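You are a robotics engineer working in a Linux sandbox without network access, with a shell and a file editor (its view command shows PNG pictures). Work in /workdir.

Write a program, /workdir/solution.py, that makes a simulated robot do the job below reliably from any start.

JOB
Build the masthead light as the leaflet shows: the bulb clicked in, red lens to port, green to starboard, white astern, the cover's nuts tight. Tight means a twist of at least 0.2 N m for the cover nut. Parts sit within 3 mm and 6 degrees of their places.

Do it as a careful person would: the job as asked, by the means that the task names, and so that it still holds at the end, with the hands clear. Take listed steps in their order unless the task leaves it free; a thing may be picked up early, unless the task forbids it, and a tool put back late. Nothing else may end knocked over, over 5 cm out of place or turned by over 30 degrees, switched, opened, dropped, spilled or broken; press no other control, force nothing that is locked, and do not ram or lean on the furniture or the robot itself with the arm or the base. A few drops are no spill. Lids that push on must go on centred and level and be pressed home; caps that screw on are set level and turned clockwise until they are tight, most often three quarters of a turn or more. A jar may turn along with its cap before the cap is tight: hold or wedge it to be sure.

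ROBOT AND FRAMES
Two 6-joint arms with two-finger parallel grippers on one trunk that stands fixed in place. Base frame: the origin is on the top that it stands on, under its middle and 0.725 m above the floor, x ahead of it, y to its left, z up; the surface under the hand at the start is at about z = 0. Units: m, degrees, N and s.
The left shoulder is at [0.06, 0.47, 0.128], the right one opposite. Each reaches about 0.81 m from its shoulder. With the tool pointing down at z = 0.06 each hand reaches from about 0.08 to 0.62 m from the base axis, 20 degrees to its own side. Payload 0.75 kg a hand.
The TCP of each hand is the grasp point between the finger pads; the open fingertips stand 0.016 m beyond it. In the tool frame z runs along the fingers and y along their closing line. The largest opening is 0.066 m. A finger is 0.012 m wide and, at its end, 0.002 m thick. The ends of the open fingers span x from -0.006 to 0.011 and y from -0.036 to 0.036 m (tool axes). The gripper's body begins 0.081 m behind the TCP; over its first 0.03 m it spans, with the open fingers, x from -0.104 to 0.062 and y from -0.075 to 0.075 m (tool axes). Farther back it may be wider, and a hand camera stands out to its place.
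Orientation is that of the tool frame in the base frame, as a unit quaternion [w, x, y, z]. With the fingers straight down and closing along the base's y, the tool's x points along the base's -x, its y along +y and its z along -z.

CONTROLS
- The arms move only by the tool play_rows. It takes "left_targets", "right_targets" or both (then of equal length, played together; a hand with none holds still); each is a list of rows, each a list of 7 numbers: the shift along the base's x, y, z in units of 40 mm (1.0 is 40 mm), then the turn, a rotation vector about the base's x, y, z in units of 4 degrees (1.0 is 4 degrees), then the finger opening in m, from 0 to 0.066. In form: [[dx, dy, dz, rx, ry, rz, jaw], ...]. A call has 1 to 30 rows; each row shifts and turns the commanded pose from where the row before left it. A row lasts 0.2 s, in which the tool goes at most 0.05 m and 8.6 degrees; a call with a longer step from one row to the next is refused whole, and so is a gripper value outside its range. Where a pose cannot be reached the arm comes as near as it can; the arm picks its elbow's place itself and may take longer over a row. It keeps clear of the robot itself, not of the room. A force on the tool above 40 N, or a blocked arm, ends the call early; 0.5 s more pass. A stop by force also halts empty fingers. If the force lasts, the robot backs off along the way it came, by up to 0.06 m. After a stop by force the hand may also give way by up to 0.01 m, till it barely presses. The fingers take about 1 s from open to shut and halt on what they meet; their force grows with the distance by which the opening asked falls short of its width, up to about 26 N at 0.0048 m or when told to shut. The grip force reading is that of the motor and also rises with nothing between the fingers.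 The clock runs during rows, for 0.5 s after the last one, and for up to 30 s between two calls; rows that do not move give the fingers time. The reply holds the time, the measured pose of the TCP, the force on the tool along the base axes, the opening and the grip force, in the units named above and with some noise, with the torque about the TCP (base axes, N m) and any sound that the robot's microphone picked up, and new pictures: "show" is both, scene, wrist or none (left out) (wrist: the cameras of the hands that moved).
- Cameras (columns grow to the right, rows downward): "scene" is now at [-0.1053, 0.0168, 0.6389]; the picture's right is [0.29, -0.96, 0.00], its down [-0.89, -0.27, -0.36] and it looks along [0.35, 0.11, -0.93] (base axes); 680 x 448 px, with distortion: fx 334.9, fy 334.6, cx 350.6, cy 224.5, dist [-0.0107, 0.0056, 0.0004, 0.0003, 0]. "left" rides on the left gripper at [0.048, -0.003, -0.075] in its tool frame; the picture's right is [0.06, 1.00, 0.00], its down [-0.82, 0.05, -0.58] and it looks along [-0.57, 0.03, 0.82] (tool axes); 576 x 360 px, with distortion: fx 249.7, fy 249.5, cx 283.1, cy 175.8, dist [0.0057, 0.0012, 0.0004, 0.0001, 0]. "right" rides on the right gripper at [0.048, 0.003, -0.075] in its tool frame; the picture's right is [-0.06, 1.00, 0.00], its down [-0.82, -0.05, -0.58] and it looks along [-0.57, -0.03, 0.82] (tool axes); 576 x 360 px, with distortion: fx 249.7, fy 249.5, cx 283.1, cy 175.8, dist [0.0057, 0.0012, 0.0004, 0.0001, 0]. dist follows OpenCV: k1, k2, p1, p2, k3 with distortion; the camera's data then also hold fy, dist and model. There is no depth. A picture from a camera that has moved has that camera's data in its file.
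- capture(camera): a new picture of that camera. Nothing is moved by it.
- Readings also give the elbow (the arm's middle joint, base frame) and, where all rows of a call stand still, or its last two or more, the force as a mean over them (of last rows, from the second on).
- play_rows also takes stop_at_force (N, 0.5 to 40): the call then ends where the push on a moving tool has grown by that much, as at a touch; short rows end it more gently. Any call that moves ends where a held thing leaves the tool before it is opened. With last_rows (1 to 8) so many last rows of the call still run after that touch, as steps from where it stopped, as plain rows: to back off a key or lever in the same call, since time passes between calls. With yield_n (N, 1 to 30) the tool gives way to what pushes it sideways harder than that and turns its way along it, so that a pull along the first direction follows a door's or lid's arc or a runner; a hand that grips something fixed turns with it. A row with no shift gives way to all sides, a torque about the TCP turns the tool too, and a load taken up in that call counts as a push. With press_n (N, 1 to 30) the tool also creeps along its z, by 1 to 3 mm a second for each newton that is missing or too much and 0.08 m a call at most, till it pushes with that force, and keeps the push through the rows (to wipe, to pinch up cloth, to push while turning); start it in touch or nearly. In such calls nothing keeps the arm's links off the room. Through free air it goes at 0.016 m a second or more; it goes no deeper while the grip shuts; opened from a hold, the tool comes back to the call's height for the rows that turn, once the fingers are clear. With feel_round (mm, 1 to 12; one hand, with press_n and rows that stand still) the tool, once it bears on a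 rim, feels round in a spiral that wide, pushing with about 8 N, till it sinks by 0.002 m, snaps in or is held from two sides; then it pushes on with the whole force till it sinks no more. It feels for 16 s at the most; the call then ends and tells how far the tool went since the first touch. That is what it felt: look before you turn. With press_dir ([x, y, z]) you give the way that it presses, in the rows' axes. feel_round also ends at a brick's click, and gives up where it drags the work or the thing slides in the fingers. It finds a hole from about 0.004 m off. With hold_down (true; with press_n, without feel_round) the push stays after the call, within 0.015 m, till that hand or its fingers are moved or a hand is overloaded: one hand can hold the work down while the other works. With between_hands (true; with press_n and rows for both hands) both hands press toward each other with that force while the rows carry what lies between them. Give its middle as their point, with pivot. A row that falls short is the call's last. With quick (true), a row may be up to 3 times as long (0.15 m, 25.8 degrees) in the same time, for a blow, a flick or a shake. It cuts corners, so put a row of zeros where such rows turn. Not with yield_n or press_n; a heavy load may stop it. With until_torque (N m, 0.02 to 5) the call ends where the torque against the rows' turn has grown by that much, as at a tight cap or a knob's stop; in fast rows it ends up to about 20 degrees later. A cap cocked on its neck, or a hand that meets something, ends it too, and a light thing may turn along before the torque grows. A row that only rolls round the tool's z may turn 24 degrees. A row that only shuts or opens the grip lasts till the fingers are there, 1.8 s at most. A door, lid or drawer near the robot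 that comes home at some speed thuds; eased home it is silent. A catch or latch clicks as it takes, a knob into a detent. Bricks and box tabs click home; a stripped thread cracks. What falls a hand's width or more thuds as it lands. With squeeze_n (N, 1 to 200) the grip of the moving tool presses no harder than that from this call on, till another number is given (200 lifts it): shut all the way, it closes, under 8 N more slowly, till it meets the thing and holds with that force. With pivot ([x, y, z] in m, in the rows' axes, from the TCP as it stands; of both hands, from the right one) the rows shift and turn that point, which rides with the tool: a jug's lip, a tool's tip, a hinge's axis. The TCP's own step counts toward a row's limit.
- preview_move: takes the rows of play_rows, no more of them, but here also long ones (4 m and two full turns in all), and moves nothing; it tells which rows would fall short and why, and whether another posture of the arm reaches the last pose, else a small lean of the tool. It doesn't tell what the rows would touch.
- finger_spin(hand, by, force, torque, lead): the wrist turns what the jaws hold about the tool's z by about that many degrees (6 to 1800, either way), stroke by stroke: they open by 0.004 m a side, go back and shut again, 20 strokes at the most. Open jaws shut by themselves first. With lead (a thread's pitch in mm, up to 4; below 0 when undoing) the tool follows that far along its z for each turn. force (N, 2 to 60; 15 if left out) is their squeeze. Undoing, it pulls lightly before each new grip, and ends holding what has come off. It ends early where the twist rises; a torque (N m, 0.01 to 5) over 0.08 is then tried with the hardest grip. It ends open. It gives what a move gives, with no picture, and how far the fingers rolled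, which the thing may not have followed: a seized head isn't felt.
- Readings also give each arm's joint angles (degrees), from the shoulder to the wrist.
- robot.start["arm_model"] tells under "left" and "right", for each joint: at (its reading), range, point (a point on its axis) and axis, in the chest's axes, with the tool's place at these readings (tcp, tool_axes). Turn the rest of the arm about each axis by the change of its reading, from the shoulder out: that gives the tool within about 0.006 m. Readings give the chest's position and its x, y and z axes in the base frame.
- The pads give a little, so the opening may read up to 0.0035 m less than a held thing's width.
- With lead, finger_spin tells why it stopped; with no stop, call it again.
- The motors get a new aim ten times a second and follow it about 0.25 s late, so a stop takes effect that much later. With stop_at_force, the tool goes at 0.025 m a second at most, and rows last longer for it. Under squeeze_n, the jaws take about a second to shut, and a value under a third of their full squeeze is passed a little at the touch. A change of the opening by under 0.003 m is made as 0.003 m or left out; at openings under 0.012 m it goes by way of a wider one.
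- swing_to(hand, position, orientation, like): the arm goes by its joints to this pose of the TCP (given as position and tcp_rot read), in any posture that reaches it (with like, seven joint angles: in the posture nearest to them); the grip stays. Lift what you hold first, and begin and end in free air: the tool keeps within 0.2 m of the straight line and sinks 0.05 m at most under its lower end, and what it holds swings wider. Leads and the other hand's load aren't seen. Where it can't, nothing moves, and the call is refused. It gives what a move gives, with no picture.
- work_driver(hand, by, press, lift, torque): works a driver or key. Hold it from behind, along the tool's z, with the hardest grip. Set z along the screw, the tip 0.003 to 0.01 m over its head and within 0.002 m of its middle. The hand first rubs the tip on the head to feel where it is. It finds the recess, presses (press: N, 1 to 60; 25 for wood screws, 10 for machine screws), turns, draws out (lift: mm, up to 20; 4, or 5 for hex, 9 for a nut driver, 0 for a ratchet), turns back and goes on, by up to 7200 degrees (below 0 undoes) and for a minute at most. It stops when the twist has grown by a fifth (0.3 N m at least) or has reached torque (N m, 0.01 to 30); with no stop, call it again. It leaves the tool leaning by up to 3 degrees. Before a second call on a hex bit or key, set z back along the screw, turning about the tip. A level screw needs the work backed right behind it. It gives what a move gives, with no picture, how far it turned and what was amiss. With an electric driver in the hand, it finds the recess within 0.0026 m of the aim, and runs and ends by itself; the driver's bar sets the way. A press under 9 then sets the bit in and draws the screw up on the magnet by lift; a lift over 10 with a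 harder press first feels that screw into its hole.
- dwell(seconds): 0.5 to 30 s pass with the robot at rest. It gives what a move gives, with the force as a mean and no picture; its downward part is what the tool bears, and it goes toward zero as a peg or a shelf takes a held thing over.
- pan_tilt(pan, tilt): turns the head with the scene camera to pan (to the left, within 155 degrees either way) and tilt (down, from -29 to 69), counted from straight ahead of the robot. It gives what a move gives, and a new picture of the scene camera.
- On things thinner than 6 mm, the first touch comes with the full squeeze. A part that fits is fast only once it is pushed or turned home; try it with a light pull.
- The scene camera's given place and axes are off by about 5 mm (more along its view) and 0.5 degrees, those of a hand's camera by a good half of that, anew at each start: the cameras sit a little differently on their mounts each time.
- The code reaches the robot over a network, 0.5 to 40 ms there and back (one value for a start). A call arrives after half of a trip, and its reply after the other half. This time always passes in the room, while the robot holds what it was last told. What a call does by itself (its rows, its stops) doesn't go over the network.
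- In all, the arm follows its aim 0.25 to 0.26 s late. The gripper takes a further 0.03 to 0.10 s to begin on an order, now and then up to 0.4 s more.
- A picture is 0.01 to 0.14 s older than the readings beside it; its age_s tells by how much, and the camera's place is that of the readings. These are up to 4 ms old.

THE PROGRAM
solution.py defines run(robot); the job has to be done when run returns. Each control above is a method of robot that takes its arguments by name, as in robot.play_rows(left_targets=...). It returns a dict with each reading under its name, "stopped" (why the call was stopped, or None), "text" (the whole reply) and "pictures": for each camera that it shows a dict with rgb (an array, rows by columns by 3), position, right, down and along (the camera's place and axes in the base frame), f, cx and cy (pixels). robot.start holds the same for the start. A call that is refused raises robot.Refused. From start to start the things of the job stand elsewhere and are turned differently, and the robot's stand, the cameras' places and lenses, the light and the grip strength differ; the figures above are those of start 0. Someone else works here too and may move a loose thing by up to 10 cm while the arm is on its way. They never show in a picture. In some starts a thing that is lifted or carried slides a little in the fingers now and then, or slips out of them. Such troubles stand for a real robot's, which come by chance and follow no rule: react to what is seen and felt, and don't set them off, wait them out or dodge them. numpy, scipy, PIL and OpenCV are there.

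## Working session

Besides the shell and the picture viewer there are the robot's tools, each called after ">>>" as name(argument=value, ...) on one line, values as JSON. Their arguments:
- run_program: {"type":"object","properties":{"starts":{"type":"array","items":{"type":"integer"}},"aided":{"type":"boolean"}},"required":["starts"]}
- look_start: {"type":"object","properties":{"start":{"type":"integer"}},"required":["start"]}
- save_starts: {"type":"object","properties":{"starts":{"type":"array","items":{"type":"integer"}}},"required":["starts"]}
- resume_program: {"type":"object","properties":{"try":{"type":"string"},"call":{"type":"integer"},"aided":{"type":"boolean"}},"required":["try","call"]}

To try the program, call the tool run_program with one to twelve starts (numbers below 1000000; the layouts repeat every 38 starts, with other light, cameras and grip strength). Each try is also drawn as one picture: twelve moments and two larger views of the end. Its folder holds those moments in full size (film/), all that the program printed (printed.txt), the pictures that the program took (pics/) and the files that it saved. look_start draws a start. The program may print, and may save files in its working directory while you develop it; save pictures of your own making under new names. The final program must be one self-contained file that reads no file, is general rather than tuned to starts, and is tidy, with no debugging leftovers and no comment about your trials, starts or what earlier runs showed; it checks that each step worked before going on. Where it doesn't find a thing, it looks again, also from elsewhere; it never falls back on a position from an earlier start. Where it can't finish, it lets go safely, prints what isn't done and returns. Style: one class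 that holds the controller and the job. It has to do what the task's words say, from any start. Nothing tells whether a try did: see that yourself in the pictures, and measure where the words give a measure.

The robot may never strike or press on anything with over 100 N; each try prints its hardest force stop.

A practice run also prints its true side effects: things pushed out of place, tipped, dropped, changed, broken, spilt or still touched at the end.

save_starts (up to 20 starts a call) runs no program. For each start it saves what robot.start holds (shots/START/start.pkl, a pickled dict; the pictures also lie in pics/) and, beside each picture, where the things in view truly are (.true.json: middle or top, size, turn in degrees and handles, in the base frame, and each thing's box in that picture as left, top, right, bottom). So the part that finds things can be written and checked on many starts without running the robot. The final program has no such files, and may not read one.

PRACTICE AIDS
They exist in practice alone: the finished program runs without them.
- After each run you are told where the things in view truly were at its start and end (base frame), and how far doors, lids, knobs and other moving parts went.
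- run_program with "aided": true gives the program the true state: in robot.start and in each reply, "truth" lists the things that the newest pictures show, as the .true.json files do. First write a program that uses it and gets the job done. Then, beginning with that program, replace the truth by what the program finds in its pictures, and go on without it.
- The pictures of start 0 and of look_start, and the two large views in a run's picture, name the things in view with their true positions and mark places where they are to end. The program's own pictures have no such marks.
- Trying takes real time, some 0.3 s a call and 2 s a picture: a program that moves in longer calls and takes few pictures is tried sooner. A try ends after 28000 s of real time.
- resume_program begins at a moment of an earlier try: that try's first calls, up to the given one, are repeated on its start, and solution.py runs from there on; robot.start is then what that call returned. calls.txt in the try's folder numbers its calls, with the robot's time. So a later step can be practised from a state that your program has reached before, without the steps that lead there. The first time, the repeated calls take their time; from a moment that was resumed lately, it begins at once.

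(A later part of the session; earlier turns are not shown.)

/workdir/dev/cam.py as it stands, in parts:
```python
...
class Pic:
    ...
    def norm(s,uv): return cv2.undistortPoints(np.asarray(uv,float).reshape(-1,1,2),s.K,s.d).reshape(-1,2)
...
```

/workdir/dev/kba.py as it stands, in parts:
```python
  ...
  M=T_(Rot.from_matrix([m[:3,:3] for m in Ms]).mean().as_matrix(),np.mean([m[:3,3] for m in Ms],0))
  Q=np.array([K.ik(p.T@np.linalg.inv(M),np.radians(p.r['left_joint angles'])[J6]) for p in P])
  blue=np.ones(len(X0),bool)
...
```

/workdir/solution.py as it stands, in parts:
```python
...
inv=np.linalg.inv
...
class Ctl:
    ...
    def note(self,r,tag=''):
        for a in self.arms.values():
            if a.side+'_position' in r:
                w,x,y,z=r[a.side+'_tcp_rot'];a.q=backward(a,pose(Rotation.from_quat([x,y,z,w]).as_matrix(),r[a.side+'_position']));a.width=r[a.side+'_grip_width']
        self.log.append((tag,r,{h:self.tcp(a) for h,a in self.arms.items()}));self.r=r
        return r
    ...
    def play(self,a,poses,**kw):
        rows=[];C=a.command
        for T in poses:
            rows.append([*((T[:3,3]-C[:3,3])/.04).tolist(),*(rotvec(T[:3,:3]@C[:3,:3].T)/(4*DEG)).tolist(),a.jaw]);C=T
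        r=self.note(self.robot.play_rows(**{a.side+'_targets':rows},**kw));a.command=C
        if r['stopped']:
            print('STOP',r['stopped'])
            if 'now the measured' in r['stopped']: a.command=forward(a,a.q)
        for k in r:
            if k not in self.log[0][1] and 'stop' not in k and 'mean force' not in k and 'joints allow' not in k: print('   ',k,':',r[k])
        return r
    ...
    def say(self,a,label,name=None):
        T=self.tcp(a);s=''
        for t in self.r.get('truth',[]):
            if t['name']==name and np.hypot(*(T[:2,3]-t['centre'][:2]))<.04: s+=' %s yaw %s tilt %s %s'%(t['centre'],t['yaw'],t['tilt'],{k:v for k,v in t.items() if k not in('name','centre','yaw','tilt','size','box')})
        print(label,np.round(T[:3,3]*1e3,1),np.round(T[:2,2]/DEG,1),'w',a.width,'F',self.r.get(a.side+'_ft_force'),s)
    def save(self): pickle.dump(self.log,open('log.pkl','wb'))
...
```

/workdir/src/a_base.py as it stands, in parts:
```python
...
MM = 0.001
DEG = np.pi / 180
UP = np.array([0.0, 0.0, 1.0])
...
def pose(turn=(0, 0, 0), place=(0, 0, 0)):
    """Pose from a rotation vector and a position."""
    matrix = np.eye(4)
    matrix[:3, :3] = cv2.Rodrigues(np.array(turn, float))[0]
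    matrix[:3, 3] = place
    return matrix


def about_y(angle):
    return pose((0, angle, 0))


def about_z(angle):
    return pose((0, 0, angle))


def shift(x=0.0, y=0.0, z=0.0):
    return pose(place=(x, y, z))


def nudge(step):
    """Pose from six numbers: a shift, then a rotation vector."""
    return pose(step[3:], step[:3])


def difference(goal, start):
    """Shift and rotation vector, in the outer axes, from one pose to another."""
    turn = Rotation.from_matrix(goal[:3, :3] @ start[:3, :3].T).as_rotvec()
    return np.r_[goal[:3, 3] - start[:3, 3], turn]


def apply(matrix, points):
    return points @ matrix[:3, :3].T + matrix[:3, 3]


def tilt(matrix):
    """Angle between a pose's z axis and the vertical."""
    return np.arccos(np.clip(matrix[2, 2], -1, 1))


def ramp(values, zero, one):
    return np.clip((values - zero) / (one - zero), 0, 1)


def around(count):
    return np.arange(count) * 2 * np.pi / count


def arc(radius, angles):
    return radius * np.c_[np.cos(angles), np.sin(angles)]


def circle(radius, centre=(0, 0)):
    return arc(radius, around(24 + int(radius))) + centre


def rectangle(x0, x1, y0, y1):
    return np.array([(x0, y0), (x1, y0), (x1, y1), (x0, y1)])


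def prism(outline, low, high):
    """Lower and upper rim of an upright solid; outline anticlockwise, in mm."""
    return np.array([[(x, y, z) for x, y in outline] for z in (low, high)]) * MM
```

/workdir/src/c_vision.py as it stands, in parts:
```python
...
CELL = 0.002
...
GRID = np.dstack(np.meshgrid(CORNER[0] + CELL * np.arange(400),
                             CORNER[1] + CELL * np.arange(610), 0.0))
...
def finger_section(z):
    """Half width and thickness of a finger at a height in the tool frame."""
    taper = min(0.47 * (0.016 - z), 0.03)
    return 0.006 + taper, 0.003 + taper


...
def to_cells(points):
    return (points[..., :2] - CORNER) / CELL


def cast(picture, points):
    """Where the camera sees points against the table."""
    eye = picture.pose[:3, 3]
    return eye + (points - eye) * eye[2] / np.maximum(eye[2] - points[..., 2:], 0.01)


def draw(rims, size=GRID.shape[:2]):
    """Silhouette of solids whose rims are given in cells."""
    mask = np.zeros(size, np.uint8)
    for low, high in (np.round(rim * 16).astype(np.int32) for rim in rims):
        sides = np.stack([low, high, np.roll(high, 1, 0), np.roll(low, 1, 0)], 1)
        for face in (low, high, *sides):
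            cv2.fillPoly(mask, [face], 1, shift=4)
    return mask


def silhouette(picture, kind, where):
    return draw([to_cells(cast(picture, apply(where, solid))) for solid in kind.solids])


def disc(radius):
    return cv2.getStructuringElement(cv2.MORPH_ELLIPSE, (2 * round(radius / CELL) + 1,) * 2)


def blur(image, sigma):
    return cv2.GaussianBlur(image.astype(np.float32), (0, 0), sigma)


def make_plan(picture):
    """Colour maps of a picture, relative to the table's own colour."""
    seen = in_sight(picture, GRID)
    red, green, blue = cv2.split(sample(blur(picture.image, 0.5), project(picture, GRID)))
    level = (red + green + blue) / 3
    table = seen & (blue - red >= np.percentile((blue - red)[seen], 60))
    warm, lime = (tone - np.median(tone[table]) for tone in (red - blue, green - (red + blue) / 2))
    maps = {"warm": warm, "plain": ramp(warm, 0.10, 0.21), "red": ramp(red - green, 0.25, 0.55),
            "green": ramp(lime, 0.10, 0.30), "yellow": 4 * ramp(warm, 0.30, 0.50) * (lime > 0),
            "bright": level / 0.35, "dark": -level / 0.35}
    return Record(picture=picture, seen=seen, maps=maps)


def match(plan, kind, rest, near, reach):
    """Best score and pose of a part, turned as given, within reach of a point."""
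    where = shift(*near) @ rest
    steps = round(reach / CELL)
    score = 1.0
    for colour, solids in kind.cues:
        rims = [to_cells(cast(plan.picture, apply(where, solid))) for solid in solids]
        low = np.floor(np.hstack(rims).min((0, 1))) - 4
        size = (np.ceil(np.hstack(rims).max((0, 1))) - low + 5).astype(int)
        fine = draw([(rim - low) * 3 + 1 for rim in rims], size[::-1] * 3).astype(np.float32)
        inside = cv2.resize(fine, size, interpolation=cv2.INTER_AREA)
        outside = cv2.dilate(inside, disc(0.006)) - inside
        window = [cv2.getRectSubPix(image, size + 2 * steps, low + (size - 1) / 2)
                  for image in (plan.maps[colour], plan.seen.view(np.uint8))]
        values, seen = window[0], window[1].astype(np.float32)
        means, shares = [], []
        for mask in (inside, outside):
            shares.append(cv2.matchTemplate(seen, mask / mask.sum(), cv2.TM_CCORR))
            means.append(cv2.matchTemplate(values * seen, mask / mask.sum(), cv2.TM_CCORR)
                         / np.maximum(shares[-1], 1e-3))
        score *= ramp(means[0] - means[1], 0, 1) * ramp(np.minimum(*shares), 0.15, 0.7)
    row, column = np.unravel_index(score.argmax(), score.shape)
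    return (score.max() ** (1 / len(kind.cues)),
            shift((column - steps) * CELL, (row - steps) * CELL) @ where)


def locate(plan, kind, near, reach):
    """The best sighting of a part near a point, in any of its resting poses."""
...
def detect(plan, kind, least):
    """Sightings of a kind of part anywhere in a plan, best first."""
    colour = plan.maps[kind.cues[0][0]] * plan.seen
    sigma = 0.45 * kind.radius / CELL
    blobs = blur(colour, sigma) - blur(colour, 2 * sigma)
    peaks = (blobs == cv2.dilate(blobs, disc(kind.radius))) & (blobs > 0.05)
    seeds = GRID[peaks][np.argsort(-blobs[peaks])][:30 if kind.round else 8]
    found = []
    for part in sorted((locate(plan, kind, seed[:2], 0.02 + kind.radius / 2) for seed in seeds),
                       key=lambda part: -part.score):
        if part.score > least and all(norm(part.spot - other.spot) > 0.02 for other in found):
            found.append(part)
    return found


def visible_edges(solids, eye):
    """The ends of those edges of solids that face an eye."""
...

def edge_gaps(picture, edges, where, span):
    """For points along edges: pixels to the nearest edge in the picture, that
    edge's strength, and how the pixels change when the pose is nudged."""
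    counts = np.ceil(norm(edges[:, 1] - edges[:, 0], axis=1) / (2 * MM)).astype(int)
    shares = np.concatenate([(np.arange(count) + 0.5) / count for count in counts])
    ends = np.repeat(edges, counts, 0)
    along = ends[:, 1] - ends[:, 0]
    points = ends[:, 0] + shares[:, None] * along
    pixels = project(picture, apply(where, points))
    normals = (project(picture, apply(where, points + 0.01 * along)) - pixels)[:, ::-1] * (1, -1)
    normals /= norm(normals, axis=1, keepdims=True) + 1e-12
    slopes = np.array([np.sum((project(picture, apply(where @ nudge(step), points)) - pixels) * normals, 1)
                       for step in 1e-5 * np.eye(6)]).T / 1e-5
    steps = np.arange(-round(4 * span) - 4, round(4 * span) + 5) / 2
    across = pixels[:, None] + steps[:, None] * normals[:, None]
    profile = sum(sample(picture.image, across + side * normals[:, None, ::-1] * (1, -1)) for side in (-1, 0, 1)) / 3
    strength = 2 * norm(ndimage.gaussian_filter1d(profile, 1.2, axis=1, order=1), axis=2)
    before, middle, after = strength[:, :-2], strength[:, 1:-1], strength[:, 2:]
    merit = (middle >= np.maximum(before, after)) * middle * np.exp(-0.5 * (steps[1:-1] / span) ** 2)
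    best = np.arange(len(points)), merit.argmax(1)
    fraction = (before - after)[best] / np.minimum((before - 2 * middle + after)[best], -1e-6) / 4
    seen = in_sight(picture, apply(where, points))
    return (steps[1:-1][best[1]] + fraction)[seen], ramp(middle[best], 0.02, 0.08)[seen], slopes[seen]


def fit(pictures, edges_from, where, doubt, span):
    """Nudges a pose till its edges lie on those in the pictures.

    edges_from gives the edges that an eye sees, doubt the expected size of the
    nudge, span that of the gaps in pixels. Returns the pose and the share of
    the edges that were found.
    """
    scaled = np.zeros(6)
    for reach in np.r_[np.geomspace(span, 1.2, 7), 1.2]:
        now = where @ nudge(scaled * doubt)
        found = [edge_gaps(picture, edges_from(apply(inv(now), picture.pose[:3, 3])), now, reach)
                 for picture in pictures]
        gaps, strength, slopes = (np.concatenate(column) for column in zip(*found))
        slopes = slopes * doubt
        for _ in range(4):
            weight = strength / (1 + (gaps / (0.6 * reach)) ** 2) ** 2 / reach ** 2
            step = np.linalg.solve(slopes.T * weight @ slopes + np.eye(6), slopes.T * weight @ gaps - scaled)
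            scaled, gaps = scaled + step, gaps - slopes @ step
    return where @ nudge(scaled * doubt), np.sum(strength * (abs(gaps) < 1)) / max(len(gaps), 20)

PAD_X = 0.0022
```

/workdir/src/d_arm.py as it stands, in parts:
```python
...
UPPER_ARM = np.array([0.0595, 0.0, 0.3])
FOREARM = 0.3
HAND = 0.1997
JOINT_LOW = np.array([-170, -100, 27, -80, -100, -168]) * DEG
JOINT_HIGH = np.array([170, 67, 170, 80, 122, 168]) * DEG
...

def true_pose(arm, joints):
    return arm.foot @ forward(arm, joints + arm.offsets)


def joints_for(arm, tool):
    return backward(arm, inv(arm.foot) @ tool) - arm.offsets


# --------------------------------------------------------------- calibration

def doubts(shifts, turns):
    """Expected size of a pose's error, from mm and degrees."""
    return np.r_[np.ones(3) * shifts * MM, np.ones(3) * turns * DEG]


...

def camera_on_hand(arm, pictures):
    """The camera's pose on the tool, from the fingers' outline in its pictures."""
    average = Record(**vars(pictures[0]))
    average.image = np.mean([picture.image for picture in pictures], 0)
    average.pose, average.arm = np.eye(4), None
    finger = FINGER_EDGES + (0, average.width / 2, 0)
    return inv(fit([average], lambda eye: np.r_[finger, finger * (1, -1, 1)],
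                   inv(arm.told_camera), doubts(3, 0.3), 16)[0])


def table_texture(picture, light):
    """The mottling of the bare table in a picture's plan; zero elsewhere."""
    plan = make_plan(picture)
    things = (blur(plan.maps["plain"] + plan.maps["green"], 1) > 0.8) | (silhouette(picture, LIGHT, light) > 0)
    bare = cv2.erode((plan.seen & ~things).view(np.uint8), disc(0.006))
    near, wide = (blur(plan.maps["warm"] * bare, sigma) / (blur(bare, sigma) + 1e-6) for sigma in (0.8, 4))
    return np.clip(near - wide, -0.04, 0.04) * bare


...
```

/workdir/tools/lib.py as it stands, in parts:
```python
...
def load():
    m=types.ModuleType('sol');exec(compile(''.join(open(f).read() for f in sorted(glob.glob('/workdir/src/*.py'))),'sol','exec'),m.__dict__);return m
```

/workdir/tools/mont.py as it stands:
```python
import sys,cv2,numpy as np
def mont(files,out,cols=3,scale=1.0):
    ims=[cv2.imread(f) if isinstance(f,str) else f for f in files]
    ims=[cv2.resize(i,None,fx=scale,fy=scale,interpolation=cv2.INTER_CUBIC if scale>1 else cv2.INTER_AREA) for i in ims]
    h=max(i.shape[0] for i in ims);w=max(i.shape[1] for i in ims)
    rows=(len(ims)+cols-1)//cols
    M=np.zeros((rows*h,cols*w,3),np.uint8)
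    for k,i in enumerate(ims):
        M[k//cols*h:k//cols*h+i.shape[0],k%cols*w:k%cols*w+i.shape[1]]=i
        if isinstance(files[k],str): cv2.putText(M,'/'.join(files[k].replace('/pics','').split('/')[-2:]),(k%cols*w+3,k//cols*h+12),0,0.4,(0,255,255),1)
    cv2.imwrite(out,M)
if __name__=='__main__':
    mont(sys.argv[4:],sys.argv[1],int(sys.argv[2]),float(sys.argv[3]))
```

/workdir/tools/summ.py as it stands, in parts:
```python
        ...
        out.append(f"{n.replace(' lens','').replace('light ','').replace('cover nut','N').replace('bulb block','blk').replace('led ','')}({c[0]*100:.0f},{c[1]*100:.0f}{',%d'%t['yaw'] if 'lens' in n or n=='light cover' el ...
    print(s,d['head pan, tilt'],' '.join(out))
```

View /workdir/view/m.png

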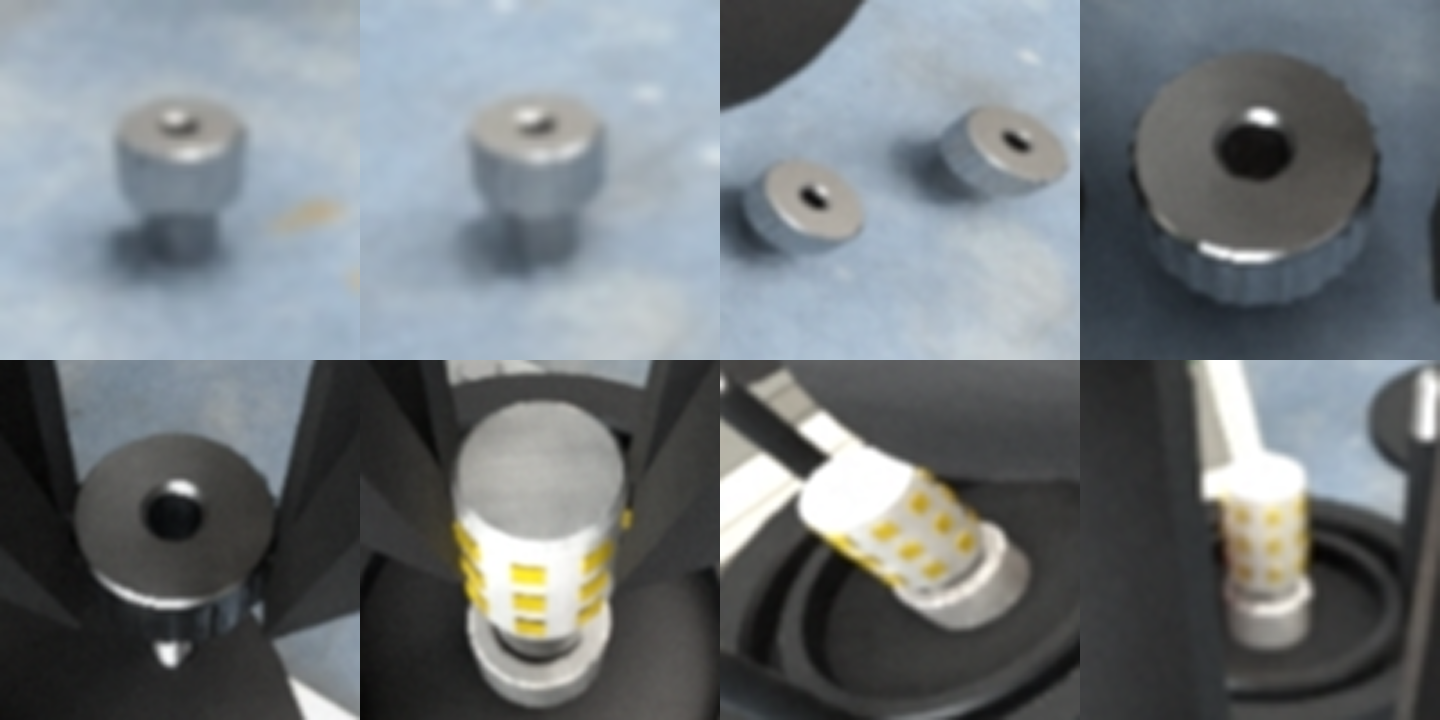

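```bash
cd /workdir && cat > src/b_parts.py <<'E'

# --------------------------------------------------------------------- parts
# Each kind of part has its origin under its middle, z up as it is fitted.
#   solids   convex pieces of its body
#   cues     colours in which solids stand out from what is around them
#   edges    solids whose edges are fitted to close pictures
#   rests    poses in which it can lie on the table, upright first
#   grasps   poses of the tool on it; with the final ones it can be fitted
#   width    what the fingers read on it; opening: how wide they come and go
#   entry    height over its seat from which it must go straight down

PAD_X = 0.0022


def grasps(yaws, leans, tips, place=np.eye(4), pad=0.0):
    """Tool poses with the pads over a place and the fingertips at a height in mm."""
    return [place @ about_z(yaw) @ shift(z=(tips + 7 * abs(np.cos(lean)) + 6 * abs(np.sin(lean))) * MM)
            @ about_y(np.pi - lean) @ shift(-pad, 0, -0.009)
            for yaw in yaws for lean in np.array(leans) * DEG]


def part_kind(**fields):
    kind = Record(**fields)
    kind.grasps = np.array(kind.grasps)
    kind.final = (kind.grasps[:, 2, 2] < -0.999) & (norm(kind.grasps[:, :2, 3], axis=1) < 0.005)
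    return kind


def lens(colour, half_angle):
    angles = np.linspace(-half_angle, half_angle, 13) * DEG
    outer, inner = (arc(radius, angles) - (RING, 0) for radius in (RING + 2, RING - 2))
    wall, brim = ([prism([outer[i], outer[i + 2], inner[i + 2], inner[i]], low, 50) for i in range(0, 12, 2)]
                  for low in (0, 42))
    places = [shift(-RING * MM) @ about_z(angle * DEG) @ shift(RING * MM) for angle in (0, -28, 28)]
    return part_kind(
        name=colour + " lens", radius=0.04, round=False, width=0.0035, opening=0.028, entry=0.011,
        solids=wall, edges=[prism(np.r_[outer, inner[::-1]], 0, 50)], rests=[np.eye(4)],
        cues=[("white", brim), ("plain", wall)] if colour == "white" else [(colour, wall)],
        grasps=sum((grasps(around(2), range(-40, 41, 10), 28, place, PAD_X) for place in places), []))


RING = 42.5
POSTS = arc(RING, np.array([0, -112.5, 112.5]) * DEG)
PLATE = prism(rectangle(-85, 85, -85, 85), 0, 5)
DISH = prism(circle(57), 37.5, 58)
LIGHT = Record(
    name="light", radius=0.085, round=False, rests=[np.eye(4)],
    solids=[PLATE, DISH] + [prism(circle(4, post), 58, 116) for post in POSTS],
    edges=[prism(rectangle(-84.5, 84.5, -84.5, 84.5), 4, 4), prism(circle(12.3), 62, 62)],
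    cues=[("plain", [PLATE]), ("dark", [DISH]), ("red", [prism(rectangle(-18, 42, 63, 81), 5, 5)]),
          ("green", [prism(rectangle(-18, 42, -81, -63), 5, 5)])])

BULB_BODY = prism(circle(10), 16, 43.5)
BULB_FOOT = prism(circle(7.5), 0, 16)
BULB = part_kind(
    name="bulb", radius=0.016, round=True, width=0.0195, opening=0.038, entry=0.015,
    solids=[BULB_BODY, BULB_FOOT], edges=[BULB_BODY],
    rests=[np.eye(4), shift(-0.028, 0, 0.0103) @ about_y(90 * DEG)],
    cues=[("white", [BULB_BODY]), ("plain", [BULB_BODY, BULB_FOOT]), ("yellow", [BULB_BODY])],
    grasps=grasps(around(18), range(-90, 91, 15), 24))

COVER_DISC = prism(circle(56.6), 0, 6)
ARROW = prism([(15, -8.5), (32, 0), (15, 8.5)], 6.1, 6.1)
COVER = part_kind(
    name="cover", radius=0.057, round=False, width=0.023, opening=0.046, entry=0.019,
    solids=[COVER_DISC, prism(circle(12), 6, 19)], rests=[np.eye(4)],
    edges=[COVER_DISC, ARROW] + [prism(circle(3.9, post), 6, 6) for post in POSTS],
    cues=[("plain", [COVER_DISC]), ("dark", [COVER_DISC]), ("bright", [ARROW])],
    grasps=grasps(around(18), range(-40, 41, 10), 8.5))
COVER.final &= COVER.grasps[:, 0, 0] > 0.7  # the hand camera must see the arrow

NUT_HEAD = prism(circle(12.1), 12, 22.5)
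NUT_NECK = prism(circle(6.5), 0, 12)
NUT_HOLE = prism(circle(3.3), 22.7, 22.7)
NUT = part_kind(
    name="nut", radius=0.014, round=True, width=0.0235, opening=0.038, entry=0.013,
    solids=[NUT_HEAD, NUT_NECK], edges=[NUT_HEAD, NUT_HOLE], rests=[np.eye(4)],
    cues=[("plain", [prism(circle(12), 20, 23)]), ("dark", [NUT_HOLE])],
    grasps=grasps(around(18), range(-40, 41, 10), 7))

RED, GREEN, WHITE = lens("red", 48.8), lens("green", 48.8), lens("white", 60)

# The leaflet's steps: each part with its seat on the light, whose x points to the bow.
STEPS = ([(BULB, shift(z=0.05))]
         + [(kind, about_z(bearing * DEG) @ shift(RING * MM, 0, 0.05))
            for kind, bearing in ((RED, 56.25), (GREEN, -56.25), (WHITE, 180))]
         + [(COVER, shift(z=0.1))]
         + [(NUT, shift(*post * MM, 0.106)) for post in POSTS])

E
python - <<'E'
s=open('/workdir/src/c_vision.py').read()
a=s.index('def draw(');b=s.index('def silhouette')
s=s[:a]+'''def draw(solids, size=GRID.shape[:2]):
    """Mask of convex solids whose corners are given in cells."""
    mask = np.zeros(size, np.uint8)
    for corners in solids:
        cv2.fillConvexPoly(mask, cv2.convexHull(np.round(corners.reshape(-1, 2) * 16).astype(np.int32)), 1, shift=4)
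    return mask


'''+s[b:]
s=s.replace('''def silhouette(picture, kind, where):
    return draw([to_cells(cast(picture, apply(where, solid))) for solid in kind.solids])
''','''def silhouette(picture, part):
    return draw([to_cells(cast(picture, apply(part.pose, solid))) for solid in part.kind.solids]) > 0


def distance_to(mask):
    return cv2.distanceTransform((~mask).view(np.uint8), cv2.DIST_L2, 5) * CELL


def thick_parts(mask, radius):
    """What is left of a mask where a disc fits into it."""
    return distance_to(distance_to(~mask) > radius) <= radius
''')
a=s.index('    maps = {"warm"');b=s.index('def match')
s=s[:a]+'''    level -= np.median(level[table])
    plain = ramp(warm, 0.10, 0.21)
    maps = {"warm": warm, "plain": plain, "bright": level / 0.8, "dark": -level / 0.3,
            "white": plain * ramp(level, 0.05, 0.35), "yellow": 4 * ramp(warm, 0.30, 0.50) * (lime > 0),
            "red": ramp(red - green, 0.25, 0.55), "green": ramp(lime, 0.10, 0.30) * (green > red)}
    return Record(picture=picture, seen=seen, maps=maps, covered=blur(plain + maps["green"], 1) > 0.7)


'''+s[b:]
s=s.replace("score *= ramp(means[0] - means[1], 0, 1) *","score *= np.tanh(1.5 * np.maximum(means[0] - means[1], 0)) *")
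s=s.replace("[:30 if kind.round else 8]","[:25 if kind is NUT else 4]").replace("(blobs > 0.05)","(blobs > max(0.02, 0.25 * blobs.max()))")
s=s.replace("blobs == cv2.dilate(blobs, disc(kind.radius))","blobs == ndimage.maximum_filter(blobs, round(1.5 * kind.radius / CELL))")
s=s.replace("\nPAD_X = 0.0022\n","")
open('/workdir/src/c_vision.py','w').write(s)
s=open('/workdir/src/d_arm.py').read()
s=s.replace('''    things = (blur(plan.maps["plain"] + plan.maps["green"], 1) > 0.8) | (silhouette(picture, LIGHT, light) > 0)
    bare = cv2.erode((plan.seen & ~things).view(np.uint8), disc(0.006))
''','''    bare = distance_to(~plan.seen | plan.covered | silhouette(picture, light)) > 0.006
''')
a=s.index('JOINT_LOW');b=s.index('def true_pose')
s=s[:a]+'''REACH = 0.598  # of the wrist from the shoulder, the elbow still a little bent
JOINT_LOW = np.array([-170, -100, 5, -80, 12, -165]) * DEG
JOINT_HIGH = np.array([170, 67, 170, 80, 120, 165]) * DEG


def make_arm(side):
    """An arm's state: sag and play model its joints' droop and friction."""
    sign = -1 if side == "left" else 1
    return Record(side=side, signs=np.array([sign, 1, 1, sign, 1, sign]),
                  shoulder=shift(0.06, -sign * 0.47, 0.128), offsets=np.zeros(6), foot=np.eye(4),
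                  sag=np.array([0, 0, 0.5, 0, 0, 0]) * DEG, play=np.array([0.12, 0.1, 0.38, 0.12, 0.2, 0.15]) * DEG,
                  calibrated=False, jaw=0.066, load=None)


def forward(arm, joints):
    """Tool pose as the robot reckons it from its joint angles."""
    q = joints * arm.signs
    return (arm.shoulder @ about_z(q[0]) @ about_y(q[1]) @ pose((0, q[2], 0), UPPER_ARM)
            @ pose(q[3] * UP, FOREARM * UP) @ about_y(q[4]) @ pose(q[5] * UP, HAND * UP))


def backward(arm, tools):
    """Inverse of forward for one or many poses; out of reach, the arm is stretched."""
    x, y, z = (tools[..., :3, 3] - HAND * tools[..., :3, 2] - arm.shoulder[:3, 3]).T
    upper, crank = norm(UPPER_ARM), np.arctan2(UPPER_ARM[0], UPPER_ARM[2])
    bend = np.arccos(np.clip((x * x + y * y + z * z - upper ** 2 - FOREARM ** 2) / (2 * upper * FOREARM), -1, 1))
    waist = np.arctan2(y, x)
    lift = np.arctan2(np.hypot(x, y), z) - np.arctan2(FOREARM * np.sin(bend), upper + FOREARM * np.cos(bend))
    rest = Rotation.from_euler("ZY", np.stack([waist, lift + bend], -1)).inv().as_matrix() @ tools[..., :3, :3]
    return arm.signs * np.stack([waist, lift - crank, bend + crank, np.arctan2(rest[..., 1, 2], rest[..., 0, 2]),
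                                 tilt(rest), np.arctan2(rest[..., 2, 1], -rest[..., 2, 0])], -1)


'''+s[b:]
s=s.replace('''

# --------------------------------------------------------------- calibration
''','''

def stretch(arm, tools):
    """Distance from the shoulder to the wrist."""
    return norm(tools[..., :3, 3] - HAND * tools[..., :3, 2] - (arm.foot @ arm.shoulder)[:3, 3], axis=-1)


def bearing_of(arm, place):
    return np.arctan2(place[1] - arm.shoulder[1, 3], place[0] - arm.shoulder[0, 3])


def pointing_down(arm, place, roll=0.0, lean=0.0):
    """Tool pose at a place, pointing outward by lean and rolled about its own axis."""
    return shift(*place) @ about_z(bearing_of(arm, place)) @ about_y(np.pi - lean) @ about_z(roll)


def within_reach(arm, tool, reach=REACH):
    """The tool's pose, pointed outward as far as it takes to get there."""
    lean = Rotation.from_rotvec(0.5 * DEG * -about_z(bearing_of(arm, tool[:3, 3]))[:3, 1]).as_matrix()
    tool = tool.copy()
    for _ in range(140):
        if stretch(arm, tool) < reach and joints_for(arm, tool)[4] < JOINT_HIGH[4]:
            break
        tool[:3, :3] = lean @ tool[:3, :3]
    return tool


# --------------------------------------------------------------- calibration
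''')
open('/workdir/src/d_arm.py','w').write(s)
s=open('/workdir/src/a_base.py').read()
s=s.replace("matrix[2, 2], -1","matrix[..., 2, 2], -1")
open('/workdir/src/a_base.py','w').write(s)
E
cat > src/e_plan.py <<'E'


# ------------------------------------------------------------------ planning

MARGINS = np.array([0.002, 0.006, 0.012, 0.022])
MARGIN_COSTS = np.array([np.inf, 3.0, 0.7, 0.2])
STEP_COST = 2.0


def from_point(x, y):
    return np.hypot(GRID[..., 0] - x, GRID[..., 1] - y)


def robot_heights(arms):
    """Height map of the camera's post and the arms' feet."""
    post = np.hypot(np.maximum(GRID[..., 0], 0), GRID[..., 1])
    heights = np.maximum(0.06 * (post < 0.056), 0.6 * (post < 0.03))
    for arm in arms:
        distance = from_point(*arm.shoulder[:2, 3])
        heights = np.maximum.reduce([heights, 0.025 * (distance < 0.115), 0.17 * (distance < 0.07)])
    return heights


def furniture_heights(plan, light):
    """Height map of what is too large to be a part: the leaflet, pots and blocks."""
    unknown = plan.seen & plan.covered
    backdrop = thick_parts(unknown & (GRID[..., 0] > light.pose[0, 3]), 0.05)
    backdrop = ndimage.grey_closing(backdrop, (80, 1))
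    slope = np.minimum(2.0 * CELL * np.cumsum(backdrop, 1), 0.275)
    clutter = thick_parts(unknown, 0.021) & ~backdrop
    wooden = blur(plan.maps["warm"], 3) > 0.45
    return np.maximum(slope, clutter * np.where(distance_to(wooden) < 0.01, 0.015, 0.085))


def with_parts(heights, parts):
    for part in parts:
        for solid in part.kind.solids:
            corners = apply(part.pose, solid)
            heights = np.maximum(heights, draw([to_cells(corners)]) * corners[..., 2].max())
    return heights


def widened(heights):
    """The height map grown by each of the margins; the table itself isn't raised."""
    grown = np.dstack([cv2.dilate(heights.astype(np.float32), disc(margin)) for margin in MARGINS])
    return np.where(grown > 0, grown + MARGINS / 2, 0.001)


def hand_points(opening):
    """Points on the fingers, their rail, the camera, the bracket and the wrist."""
    points = []
    for z in np.linspace(0.016, -0.064, 11):
        half, thick = finger_section(z)
        points += [(PAD_X + x, side * (opening / 2 + y), z)
                   for x in np.linspace(-half, half, 4) for y in (0, thick) for side in (-1, 1)]
    for x0, x1, half, z in ((-22, 22, 75, -68), (22, 62, 12, -68), (-100, -60, 25, -92),
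                            (-118, -60, 25, -115), (-35, 35, 35, -150), (-35, 35, 35, -220)):
        points += [(x * MM, y * MM, z * MM) for x in np.linspace(x0, x1, 3)
                   for y in np.linspace(-half, half, 2 + half // 8)]
    return np.array(points)


def grasp_costs(arm, kind, where, obstacles):
    """How awkward each grasp of a part is for an arm; infinite if impossible."""
    tools = where @ kind.grasps
    joints, length = joints_for(arm, tools), stretch(arm, tools)
    possible = (np.all((joints > JOINT_LOW) & (joints < JOINT_HIGH), 1) & (length < REACH)
                & (abs(tools[:, 2, 1]) < 0.1) & (tools[:, 2, 2] < -0.4))
    points = hand_points(kind.opening) @ tools[possible, :3, :3].swapaxes(1, 2) + tools[possible, None, :3, 3]
    cells = np.clip(np.round(to_cells(points)).astype(int), 0, np.array(GRID.shape[1::-1]) - 1)
    touches = np.any(obstacles[cells[..., 1], cells[..., 0]] > points[..., 2:], 1)
    costs = np.full(len(tools), np.inf)
    costs[possible] = np.where(touches, MARGIN_COSTS, 0).sum(1)
    return (costs + 0.8 * (np.pi - tilt(tools)) + 0.04 * abs(joints[:, 5]) + 0.3 * abs(joints[:, 3])
            + 1.5 * ramp(length, 0.57, REACH) ** 2 + 10 * norm(kind.grasps[:, :2, 3], axis=1))


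def plan_leg(arms, part, seat, heights, spots):
    """The first leg of the cheapest way that takes a part to its seat by the first arm.

    Returns the cost, the arm, the grasp and the pose on the table that the leg
    ends in, which is None if it ends in the seat.
    """
    kind, obstacles = part.kind, widened(heights)
    roll = abs(joints_for(arms[0], seat @ kind.grasps)[:, 5])
    seating = np.full((len(arms), 1, len(roll)), np.inf)
    seating[0] = np.where(kind.final & (roll < JOINT_HIGH[5] - 8 * DEG), 0.04 * roll * (not kind.round), np.inf)
    first = np.array([grasp_costs(arm, kind, part.pose, obstacles) for arm in arms])[:, None]
    stops, onward = [], seating
    if spots and np.min(first + seating) > STEP_COST:
        stops = [shift(*spot) @ about_z(yaw) @ rest for spot in spots for rest in kind.rests for yaw in around(12)]
        costs = np.array([[grasp_costs(arm, kind, stop, obstacles) for stop in stops] for arm in arms])
        for _ in range(3):
            remaining = np.min(costs + onward.min(1, keepdims=True), (0, 2), keepdims=True) + STEP_COST
            onward = np.hstack([seating, costs + remaining])
    total = first + onward
    arm, stop, grasp = np.unravel_index(total.argmin(), total.shape)
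    return Record(cost=total.min(), part=part, arm=arms[arm], grasp=kind.grasps[grasp], stop=([None] + stops)[stop])
E
cat > src/f_job.py <<'E'


# ------------------------------------------------------------------- the job

CRUISE = 0.19  # height of the TCP at which any load passes over the light
LOOK = 0.09    # least height of the TCP for a first look at a part
OPEN = 0.066
STROKE = 150 * DEG  # the wrist turns a nut from minus this to plus this


class MastheadLight:
    """The controller of both arms and the job. A mishap raises RuntimeError."""

    def __init__(self, robot):
        self.robot = robot
        self.arms = [make_arm("left"), make_arm("right")]
        self.reply = {}
        self.note(robot.start)
        for arm in self.arms:
            arm.told_camera = inv(forward(arm, arm.joints)) @ self.told_pose(robot.start["pictures"][arm.side])
            arm.camera = arm.told_camera
        self.head = np.eye(4)
        self.light = None
        self.loose, self.fitted, self.phantoms = [], [], []
        self.fixtures = self.hidden = None

    # Readings and pictures

    def note(self, reply):
        self.reply = reply
        for arm in self.arms:
            w, x, y, z = reply[arm.side + "_tcp_rot"]
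            arm.joints = backward(arm, pose(Rotation.from_quat([x, y, z, w]).as_rotvec(),
                                            reply[arm.side + "_position"]))
            arm.width = reply[arm.side + "_grip_width"]

    @staticmethod
    def tool(arm):
        return true_pose(arm, arm.joints)

    @staticmethod
    def told_pose(shot):
        axes = np.array([shot["right"], shot["down"], shot["along"]]).T
        return pose(Rotation.from_matrix(axes).as_rotvec(), shot["position"])

    def capture(self, arm=None):
        """A picture from an arm's camera, or else from the scene camera."""
        camera = arm.side if arm else "scene"
        shot = self.robot.capture(camera=camera)["pictures"][camera]
        picture = Record(arm=arm, image=np.log(shot["rgb"].astype(np.float32) + 12), distortion=shot["dist"],
                         focal=np.array([shot["f"], shot["fy"]]), centre=np.array([shot["cx"], shot["cy"]]) - 0.5)
        if arm:
            picture.joints, picture.width = backward(arm, self.told_pose(shot) @ inv(arm.told_camera)), arm.width
            picture.pose = true_pose(arm, picture.joints) @ arm.camera
        else:
            picture.pose = self.told_pose(shot) @ self.head
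        return picture

    # Motion

    def take_command(self, arm, rise):
        """Raises the hand to a pose that the following rows can count from."""
        arm.command = shift(z=rise) @ forward(arm, arm.joints)
        x, y, z, w = Rotation.from_matrix(arm.command[:3, :3]).as_quat()
        self.note(self.robot.swing_to(hand=arm.side, position=arm.command[:3, 3].tolist(), orientation=[w, x, y, z],
                                      like=self.reply[arm.side + "_joint angles"]))

    def play(self, arm, commands, **options):
        """Commands poses, one a row; tells whether all of them were played."""
        for first in range(0, len(commands), 30):
            chunk = commands[first:first + 30]
            rows = [[*(difference(after, before) / np.repeat([0.04, 4 * DEG], 3)).tolist(), arm.jaw]
                    for before, after in zip([arm.command] + chunk, chunk)]
            self.note(self.robot.play_rows(**{arm.side + "_targets": rows}, **options))
            arm.command = chunk[-1]
            if self.reply["stopped"]:
                arm.command = forward(arm, arm.joints)
                return False
        return True

    def move(self, arm, goal, step=0.035, push=0.0):
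        """Moves in a straight line, aiming past the joints' sag and friction.

        push is a downward force in N. Returns the way each joint last went.
        """
        start, first = self.tool(arm), arm.joints
        last = joints_for(arm, goal)
        change = last - first
        turn = max(abs(change[5] - change[0]) + abs(change[3]), norm(difference(goal, start)[3:]))
        count = int(max(norm(goal[:3, 3] - start[:3, 3]) / step, turn / (6.5 * DEG))) + 1
        reach = max(REACH, stretch(arm, goal), stretch(arm, start)) + 1e-4
        commands, before = [arm.command], first
        for share in np.arange(1, count + 1) / count:
            tool = true_pose(arm, first + share * change)
            tool[:3, 3] = start[:3, 3] + share * (goal[:3, 3] - start[:3, 3])
            joints = joints_for(arm, within_reach(arm, tool, reach))
            way, before = np.clip((joints - before) * count / (0.08 * DEG), -1, 1), joints
            lever = norm(tool[:2, 3] - arm.shoulder[:2, 3])
            aim = joints - arm.sag + way * arm.play
            aim[1] += lever * ((1.2 * way[1] - 2.0) * DEG + push / 265)
            aim[2] += (lever - apply(about_y(joints[1]), UPPER_ARM)[0]) * push / 227
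            jump = difference(forward(arm, aim), commands[-1])
            pieces = int(max(norm(jump[:3]) / 0.048, norm(jump[3:]) / (8.3 * DEG))) + 1
            for _ in range(pieces):
                place = commands[-1][:3, 3]
                commands.append(shift(*place) @ nudge(jump / pieces) @ shift(*-place) @ commands[-1])
        if not self.play(arm, commands[1:] + commands[-1:]):
            raise RuntimeError(self.reply["stopped"])
        return way

    def settle(self, arm, goal, tolerance=0.4 * MM, tries=5, step=0.035):
        """Moves to a pose in free air till it is there, learning sag and play."""
        for attempt in range(tries):
            way = self.move(arm, goal, step)
            error = np.clip(arm.joints - joints_for(arm, goal), -0.6 * DEG, 0.6 * DEG)
            arm.sag = arm.sag + error * (0.5 if attempt else 0.3)
            if attempt:
                arm.play = np.clip(arm.play - 0.4 * way * error, 0, 0.6 * DEG)
            miss = difference(goal, self.tool(arm))
            if max(norm(miss[:2]), abs(miss[2]) / 3, 0.05 * norm(miss[3:])) < tolerance:
                break
        say('settle', attempt + 1, miss[:3] / MM, miss[3:] / DEG)  #DBG

    def set_jaw(self, arm, jaw):
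        arm.jaw = jaw
        self.play(arm, [arm.command] * 3)

    def above(self, arm, tool, height):
        return within_reach(arm, shift(z=max(height - tool[2, 3], 0)) @ tool)

    def rise(self, arm, height=CRUISE):
        if self.tool(arm)[2, 3] < height - 0.025:
            self.move(arm, within_reach(arm, shift(z=0.022) @ self.tool(arm), 0.604), 0.012)
            self.move(arm, self.above(arm, self.tool(arm), height))

    def travel(self, arm, goal, height=CRUISE):
        """Goes up, across and down to a pose; the hand turns well clear of the post."""
        self.rise(arm, height)
        over = self.above(arm, goal, height)
        for end in (self.tool(arm), over):
            if norm(end[:2, 3]) < 0.16:
                self.move(arm, within_reach(arm, shift(0.16 - end[0, 3]) @ end))
        self.move(arm, over)
        if goal[2, 3] < height:
            self.move(arm, within_reach(arm, goal))

    def park(self, arm):
        home = pointing_down(arm, (0.3, arm.shoulder[1, 3], 0.28))
        if norm(difference(home, self.tool(arm))[:3]) > 0.03:
            self.travel(arm, home)

    # Finding things

    def find_light(self):
        for pan, head_tilt in ((5, 63), (25, 55), (-20, 55)):
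            self.note(self.robot.pan_tilt(pan=pan, tilt=head_tilt))
            found = detect(make_plan(self.capture()), LIGHT, 0.4)
            if found:
                return found[0]
        raise RuntimeError("the light's base is not in sight")

    def calibrate(self, arm, place):
        """Calibrates an arm with pictures from over a place and from nearer by."""
        scene = self.capture()
        scene_doubt = doubts(0.5, 0.05) if any(other.calibrated for other in self.arms) else doubts(7, 0.7)
        nearer = arm.shoulder[:2, 3] + arc(0.32, bearing_of(arm, place))[0]
        pictures = []
        self.set_jaw(arm, OPEN)
        for twist in (0, 12, -12):
            views = [(nearer, 0.15, roll, lean)
                     for roll, lean in ((100, -22), (100, 18), (0, 18), (0, -22), (-100, -22), (-100, 18))]
            views += [(place, 0.17, roll, 0) for roll in range(-150, 151, 60)]
            for spot, height, roll, lean in views:
                goal = pointing_down(arm, (*spot, height), (roll + twist) * DEG, lean * DEG)
                self.travel(arm, goal, height if pictures else CRUISE)
                pictures.append(self.capture(arm))
            if calibrate(arm, pictures, scene, scene_doubt, self.light):
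                arm.calibrated = True
                return pictures, scene
        raise RuntimeError(f"the {arm.side} arm could not be calibrated")

    def prepare(self):
        """Finds the light, chooses the arm that builds and measures the light with it."""
        for arm in self.arms:
            self.take_command(arm, 0.005)
            self.park(arm)
        self.light = self.find_light()
        self.arms.sort(key=lambda arm: norm(self.light.spot - arm.shoulder[:2, 3]))
        told = self.told_pose(self.reply["pictures"]["scene"])
        pictures, scene = self.calibrate(self.arms[0], self.light.spot)
        self.head = inv(told) @ scene.pose
        self.light = locate(make_plan(scene), LIGHT, self.light.spot, 0.03)
        self.light.pose, support = self.measure(pictures[-6:], LIGHT, self.light.pose, doubts(3, (0, 0, 2)), 6)
        say('light', support, P(self.light.pose))  #DBG
        if support < 0.4:
            raise RuntimeError("the light's base could not be measured")

    @staticmethod
    def measure(pictures, kind, where, doubt, span):
        result = fit(pictures, lambda eye: visible_edges(kind.edges, eye), where, doubt, span)  #DBG
        show(pictures, kind, where, result, doubt, span)  #DBG
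        return result  #DBG
        return fit(pictures, lambda eye: visible_edges(kind.edges, eye), where, doubt, span)

    def take_stock(self, picture):
        """Updates the loose parts from a picture; those that it cannot show are kept."""
        plan = make_plan(picture)
        robot = robot_heights(self.arms)

        def hide(parts):
            for part in parts:
                plan.seen &= distance_to(silhouette(picture, part)) > CELL

        hide([self.light] + self.fitted)
        for kind in (COVER, RED, GREEN, BULB, WHITE, NUT):
            wanted = sum(step[0] is kind for step in STEPS[len(self.fitted):])
            found = [part for part in (detect(plan, kind, 0.5) if wanted else [])
                     if not any(other.kind is kind and norm(other.spot - part.spot) < 0.01 for other in self.phantoms)]
            found += [old for old in self.loose if old.kind is kind and plan.seen[silhouette(picture, old)].mean() < 0.9
                      and all(norm(old.spot - part.spot) > 0.02 for part in found)]
            found = sorted(found, key=lambda part: -part.score)
            if wanted: say('stock', kind.name, [(round(float(f.score), 2), f.rest, (f.spot / MM).round().tolist()) for f in found])  #DBG
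            self.loose = [part for part in self.loose if part.kind is not kind] + found[:wanted]
            hide(found[:wanted])
            if kind is GREEN:
                fixtures = np.maximum(robot, furniture_heights(plan, self.light))
                plan.seen &= distance_to(fixtures > 0) > 2 * CELL
        if not picture.arm:
            self.fixtures, self.hidden = fixtures, ~plan.seen

    def find(self, kind):
        """The loose parts of a kind, seen by the scene camera or else by the hands."""
        for arm in self.arms:
            self.park(arm)
        self.take_stock(self.capture())
        x, y = self.light.spot
        for spot in ((x + 0.09, y + 0.08), (x + 0.06, y - 0.03), (x - 0.1, y), (0.3, 0.45), (0.48, 0.4),
                     (0.14, 0.22), (0.42, -0.14), (0.3, -0.3), (0.16, -0.14)):
            if any(part.kind is kind for part in self.loose):
                break
            arm = min(self.arms, key=lambda arm: norm(spot - arm.shoulder[:2, 3]))
            self.call_up(arm)
            self.set_jaw(arm, OPEN)
            self.travel(arm, within_reach(arm, pointing_down(arm, (*spot, 0.24))))
            self.take_stock(self.capture(arm))
        found = [part for part in self.loose if part.kind is kind]
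        if not found:
            self.phantoms.clear()
            raise RuntimeError(f"no {kind.name} is in sight")
        return found

    def call_up(self, arm):
        """Gets the other arm out of the way and this one calibrated."""
        for other in self.arms:
            if other is not arm:
                self.park(other)
        if not arm.calibrated:
            self.calibrate(arm, (0.28, 0.15 * arm.shoulder[1, 3]))

    def inspect(self, arm, part):
        """Measures a part on the table from close by; tells whether it is as expected."""
        picture = self.capture(arm)
        seen = locate(make_plan(picture), part.kind, part.spot, 0.02)
        seen.pose, support = self.measure([picture], part.kind, seen.pose, None, 5)
        say('inspect', part.kind.name, 'score %.2f support %.2f rest' % (seen.score, support), seen.rest, P(seen.pose), truth(seen))  #DBG
        if seen.score < 0.35 or support < 0.4:
            self.loose = [other for other in self.loose if other is not part]
            self.phantoms.append(part)
            raise RuntimeError(f"the {part.kind.name} is not where it was seen")
        moved = difference(seen.pose, part.pose)
        vars(part).update(vars(seen))
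        return norm(moved[:3]) < 0.008 and norm(moved[3:]) < 15 * DEG

    # Carrying

    def plan(self, part, seat):
        others = [other for other in self.loose if other is not part]
        heights = with_parts(self.fixtures, [self.light] + self.fitted + others)
        room = distance_to((heights > 0) | (self.hidden & (from_point(*part.spot) > 2 * part.kind.radius)))
        free = (room > part.kind.radius + 0.012) & (GRID[..., 0] > 0.08)
        crowding = 3 * np.maximum(part.kind.radius + 0.035 - room, 0)
        side = np.sign(self.arms[0].shoulder[1, 3])
        spots = [GRID[free][np.argmin((from_point(x, side * y) + crowding)[free]), :2]
                 for x, y in ((0.14, 0.02), (0.16, -0.06), (0.18, 0.2), (0.36, 0.32)) if free.any()]
        return plan_leg(self.arms, part, seat, heights, spots)

    def pick(self, kind, seat):
        """Takes up a part for the next leg of its way; returns that leg."""
        leg = min((self.plan(part, seat) for part in self.find(kind)), key=lambda leg: leg.cost - 5 * leg.part.score)
        for _ in range(4):
            say('leg', kind.name, leg.arm.side, 'cost %.2f' % leg.cost, 'grasp', P(leg.part.pose @ leg.grasp), 'stop', P(leg.stop))  #DBG
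            if np.isinf(leg.cost):
                self.phantoms.append(leg.part)
                break
            arm, part = leg.arm, leg.part
            self.call_up(arm)
            arm.jaw = kind.opening
            self.travel(arm, self.above(arm, part.pose @ leg.grasp, LOOK))
            if self.inspect(arm, part):
                self.settle(arm, within_reach(arm, shift(z=0.027) @ part.pose @ leg.grasp, 0.604), 0.8 * MM, 3)
                if self.inspect(arm, part):
                    self.grip(arm, part, leg.grasp)
                    return leg
            leg = self.plan(part, seat)
        raise RuntimeError(f"the {kind.name} cannot be gripped where it is")

    def grip(self, arm, part, grasp):
        self.settle(arm, part.pose @ grasp, step=0.008)
        self.set_jaw(arm, 0.0)
        part.held = inv(self.tool(arm)) @ part.pose
        say('grip', arm.width, difference(part.held, inv(grasp)) / UNIT)  #DBG
        arm.load = part
        self.loose = [other for other in self.loose if other is not part]
        self.check_grip(arm)

    def check_grip(self, arm):
        if abs(arm.width - arm.load.kind.width) > 0.0025:
            raise RuntimeError(f"the {arm.load.kind.name} is not in the fingers")

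    def look_at_load(self, arm):
        """Measures how the part sits in the fingers, where it may have slid."""
        self.check_grip(arm)
        part, picture = arm.load, self.capture(arm)
        tool = picture.pose @ inv(arm.camera)
        where, support = self.measure([picture], part.kind, tool @ part.held, (tool, doubts((1.5, 0.7, 1.5), (0.7, 2, 2))), 6)
        say('load support %.2f' % support, difference(inv(tool) @ where, part.held) / UNIT, P(where), truth(Record(kind=part.kind, pose=where)))  #DBG
        part.held = inv(tool) @ where

    def release(self, arm, opening):
        self.set_jaw(arm, opening)
        arm.load = None

    def put_down(self, arm, where):
        part = arm.load
        self.travel(arm, self.above(arm, where @ inv(part.held), LOOK))
        self.look_at_load(arm)
        tool = where @ inv(part.held)
        self.settle(arm, within_reach(arm, shift(z=0.006) @ tool, 0.604), MM, 3, 0.02)
        self.move(arm, tool, 0.003, push=1.5)
        say('put', difference(self.tool(arm), tool) / UNIT)  #DBG
        self.release(arm, part.kind.opening)
        part.pose, part.spot = where, where[:2, 3]
        self.loose.append(part)

    # Fitting

    def lower(self, arm, tool, height, floor=0.0):
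        """Lowers the load toward a pose till it is stopped; returns the height left."""
        for level in np.linspace(height, floor, int((height - floor) / 0.004) + 2)[1:]:
            self.move(arm, shift(z=level) @ tool, 0.003)
            say('  lower', difference(self.tool(arm), tool) / UNIT, 'want %.1f' % (level / MM), self.reply[arm.side + '_ft_force'], self.reply.get('heard', ''))  #DBG
            if self.tool(arm)[2, 3] - tool[2, 3] > level + 0.004:
                break
        else:
            self.move(arm, shift(z=floor - MM) @ tool, push=2.5)
            say('  pushed', difference(self.tool(arm), tool) / UNIT, self.reply[arm.side + '_ft_force'], self.reply.get('heard', ''))  #DBG
        return self.tool(arm)[2, 3] - tool[2, 3]

    def insert(self, arm, seat, floor, slack):
        """Brings the load down to floor over its seat, trying around it if it is stopped."""
        part = arm.load
        self.travel(arm, self.above(arm, seat @ inv(part.held), CRUISE))
        self.look_at_load(arm)
        self.settle(arm, within_reach(arm, shift(z=0.122 - seat[2, 3]) @ seat @ inv(part.held), 0.603), 0.6 * MM, 4, 0.015)
        for offset in np.r_[np.zeros((2, 2)), arc(1.2 * MM, around(6)), arc(2.2 * MM, around(6) + 0.5)]:
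            self.look_at_load(arm)
            tool = shift(*offset) @ seat @ inv(part.held)
            self.settle(arm, within_reach(arm, shift(z=part.kind.entry) @ tool, 0.605), 0.35 * MM, 6, 0.006)
            if self.lower(arm, tool, part.kind.entry, floor) < floor + slack:
                return tool
            self.move(arm, within_reach(arm, shift(z=0.006) @ self.tool(arm), 0.605))
        raise RuntimeError(f"the {part.kind.name} does not go in")

    def press_home(self, arm, tool):
        """Presses down harder and harder; tells whether something clicked."""
        for force in range(8, 30, 3):
            self.move(arm, shift(z=self.tool(arm)[2, 3] - tool[2, 3] - MM) @ tool, push=force)
            say('  press', force, difference(self.tool(arm), tool) / UNIT, self.reply[arm.side + '_ft_force'], self.reply.get('heard', ''))  #DBG
            if self.reply.get("heard"):
                self.move(arm, shift(z=self.tool(arm)[2, 3] - tool[2, 3]) @ tool)
                return True
        return False

    def roll(self, arm, angle, rate=23 * DEG, **options):
        """Turns the wrist to an angle, clockwise seen from above."""
        turn = angle - arm.signs[5] * arm.joints[5]
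        shares = np.linspace(0, 1, int(abs(turn) / rate) + 2)[1:]
        return self.play(arm, [arm.command @ about_z(share * turn) for share in np.r_[shares, 1]], **options)

    def screw(self, arm, seat):
        """Runs the held nut down its stud in long strokes, then tightens it."""
        height, turned = arm.load.held[2, 3], 0.0
        while turned < 9 * 2 * np.pi:
            before = arm.joints[5]
            free = self.roll(arm, STROKE, until_torque=0.08)
            turned += abs(arm.joints[5] - before)
            say('  stroke %.0f' % (turned / DEG), (self.tool(arm)[:3, 3] - seat[:3, 3]) / MM, self.reply[arm.side + '_ft_torque'], arm.width, self.reply['stopped'], truth(Record(kind=NUT, pose=seat)))  #DBG
            self.release(arm, 0.034)
            self.roll(arm, -STROKE if free else 0)
            left = max(0.006 - turned / (2 * np.pi) * MM, 0) if free else 0
            self.settle(arm, pointing_down(arm, seat[:3, 3] + (height + left) * UP, -STROKE if free else 0), 0.5 * MM, 4)
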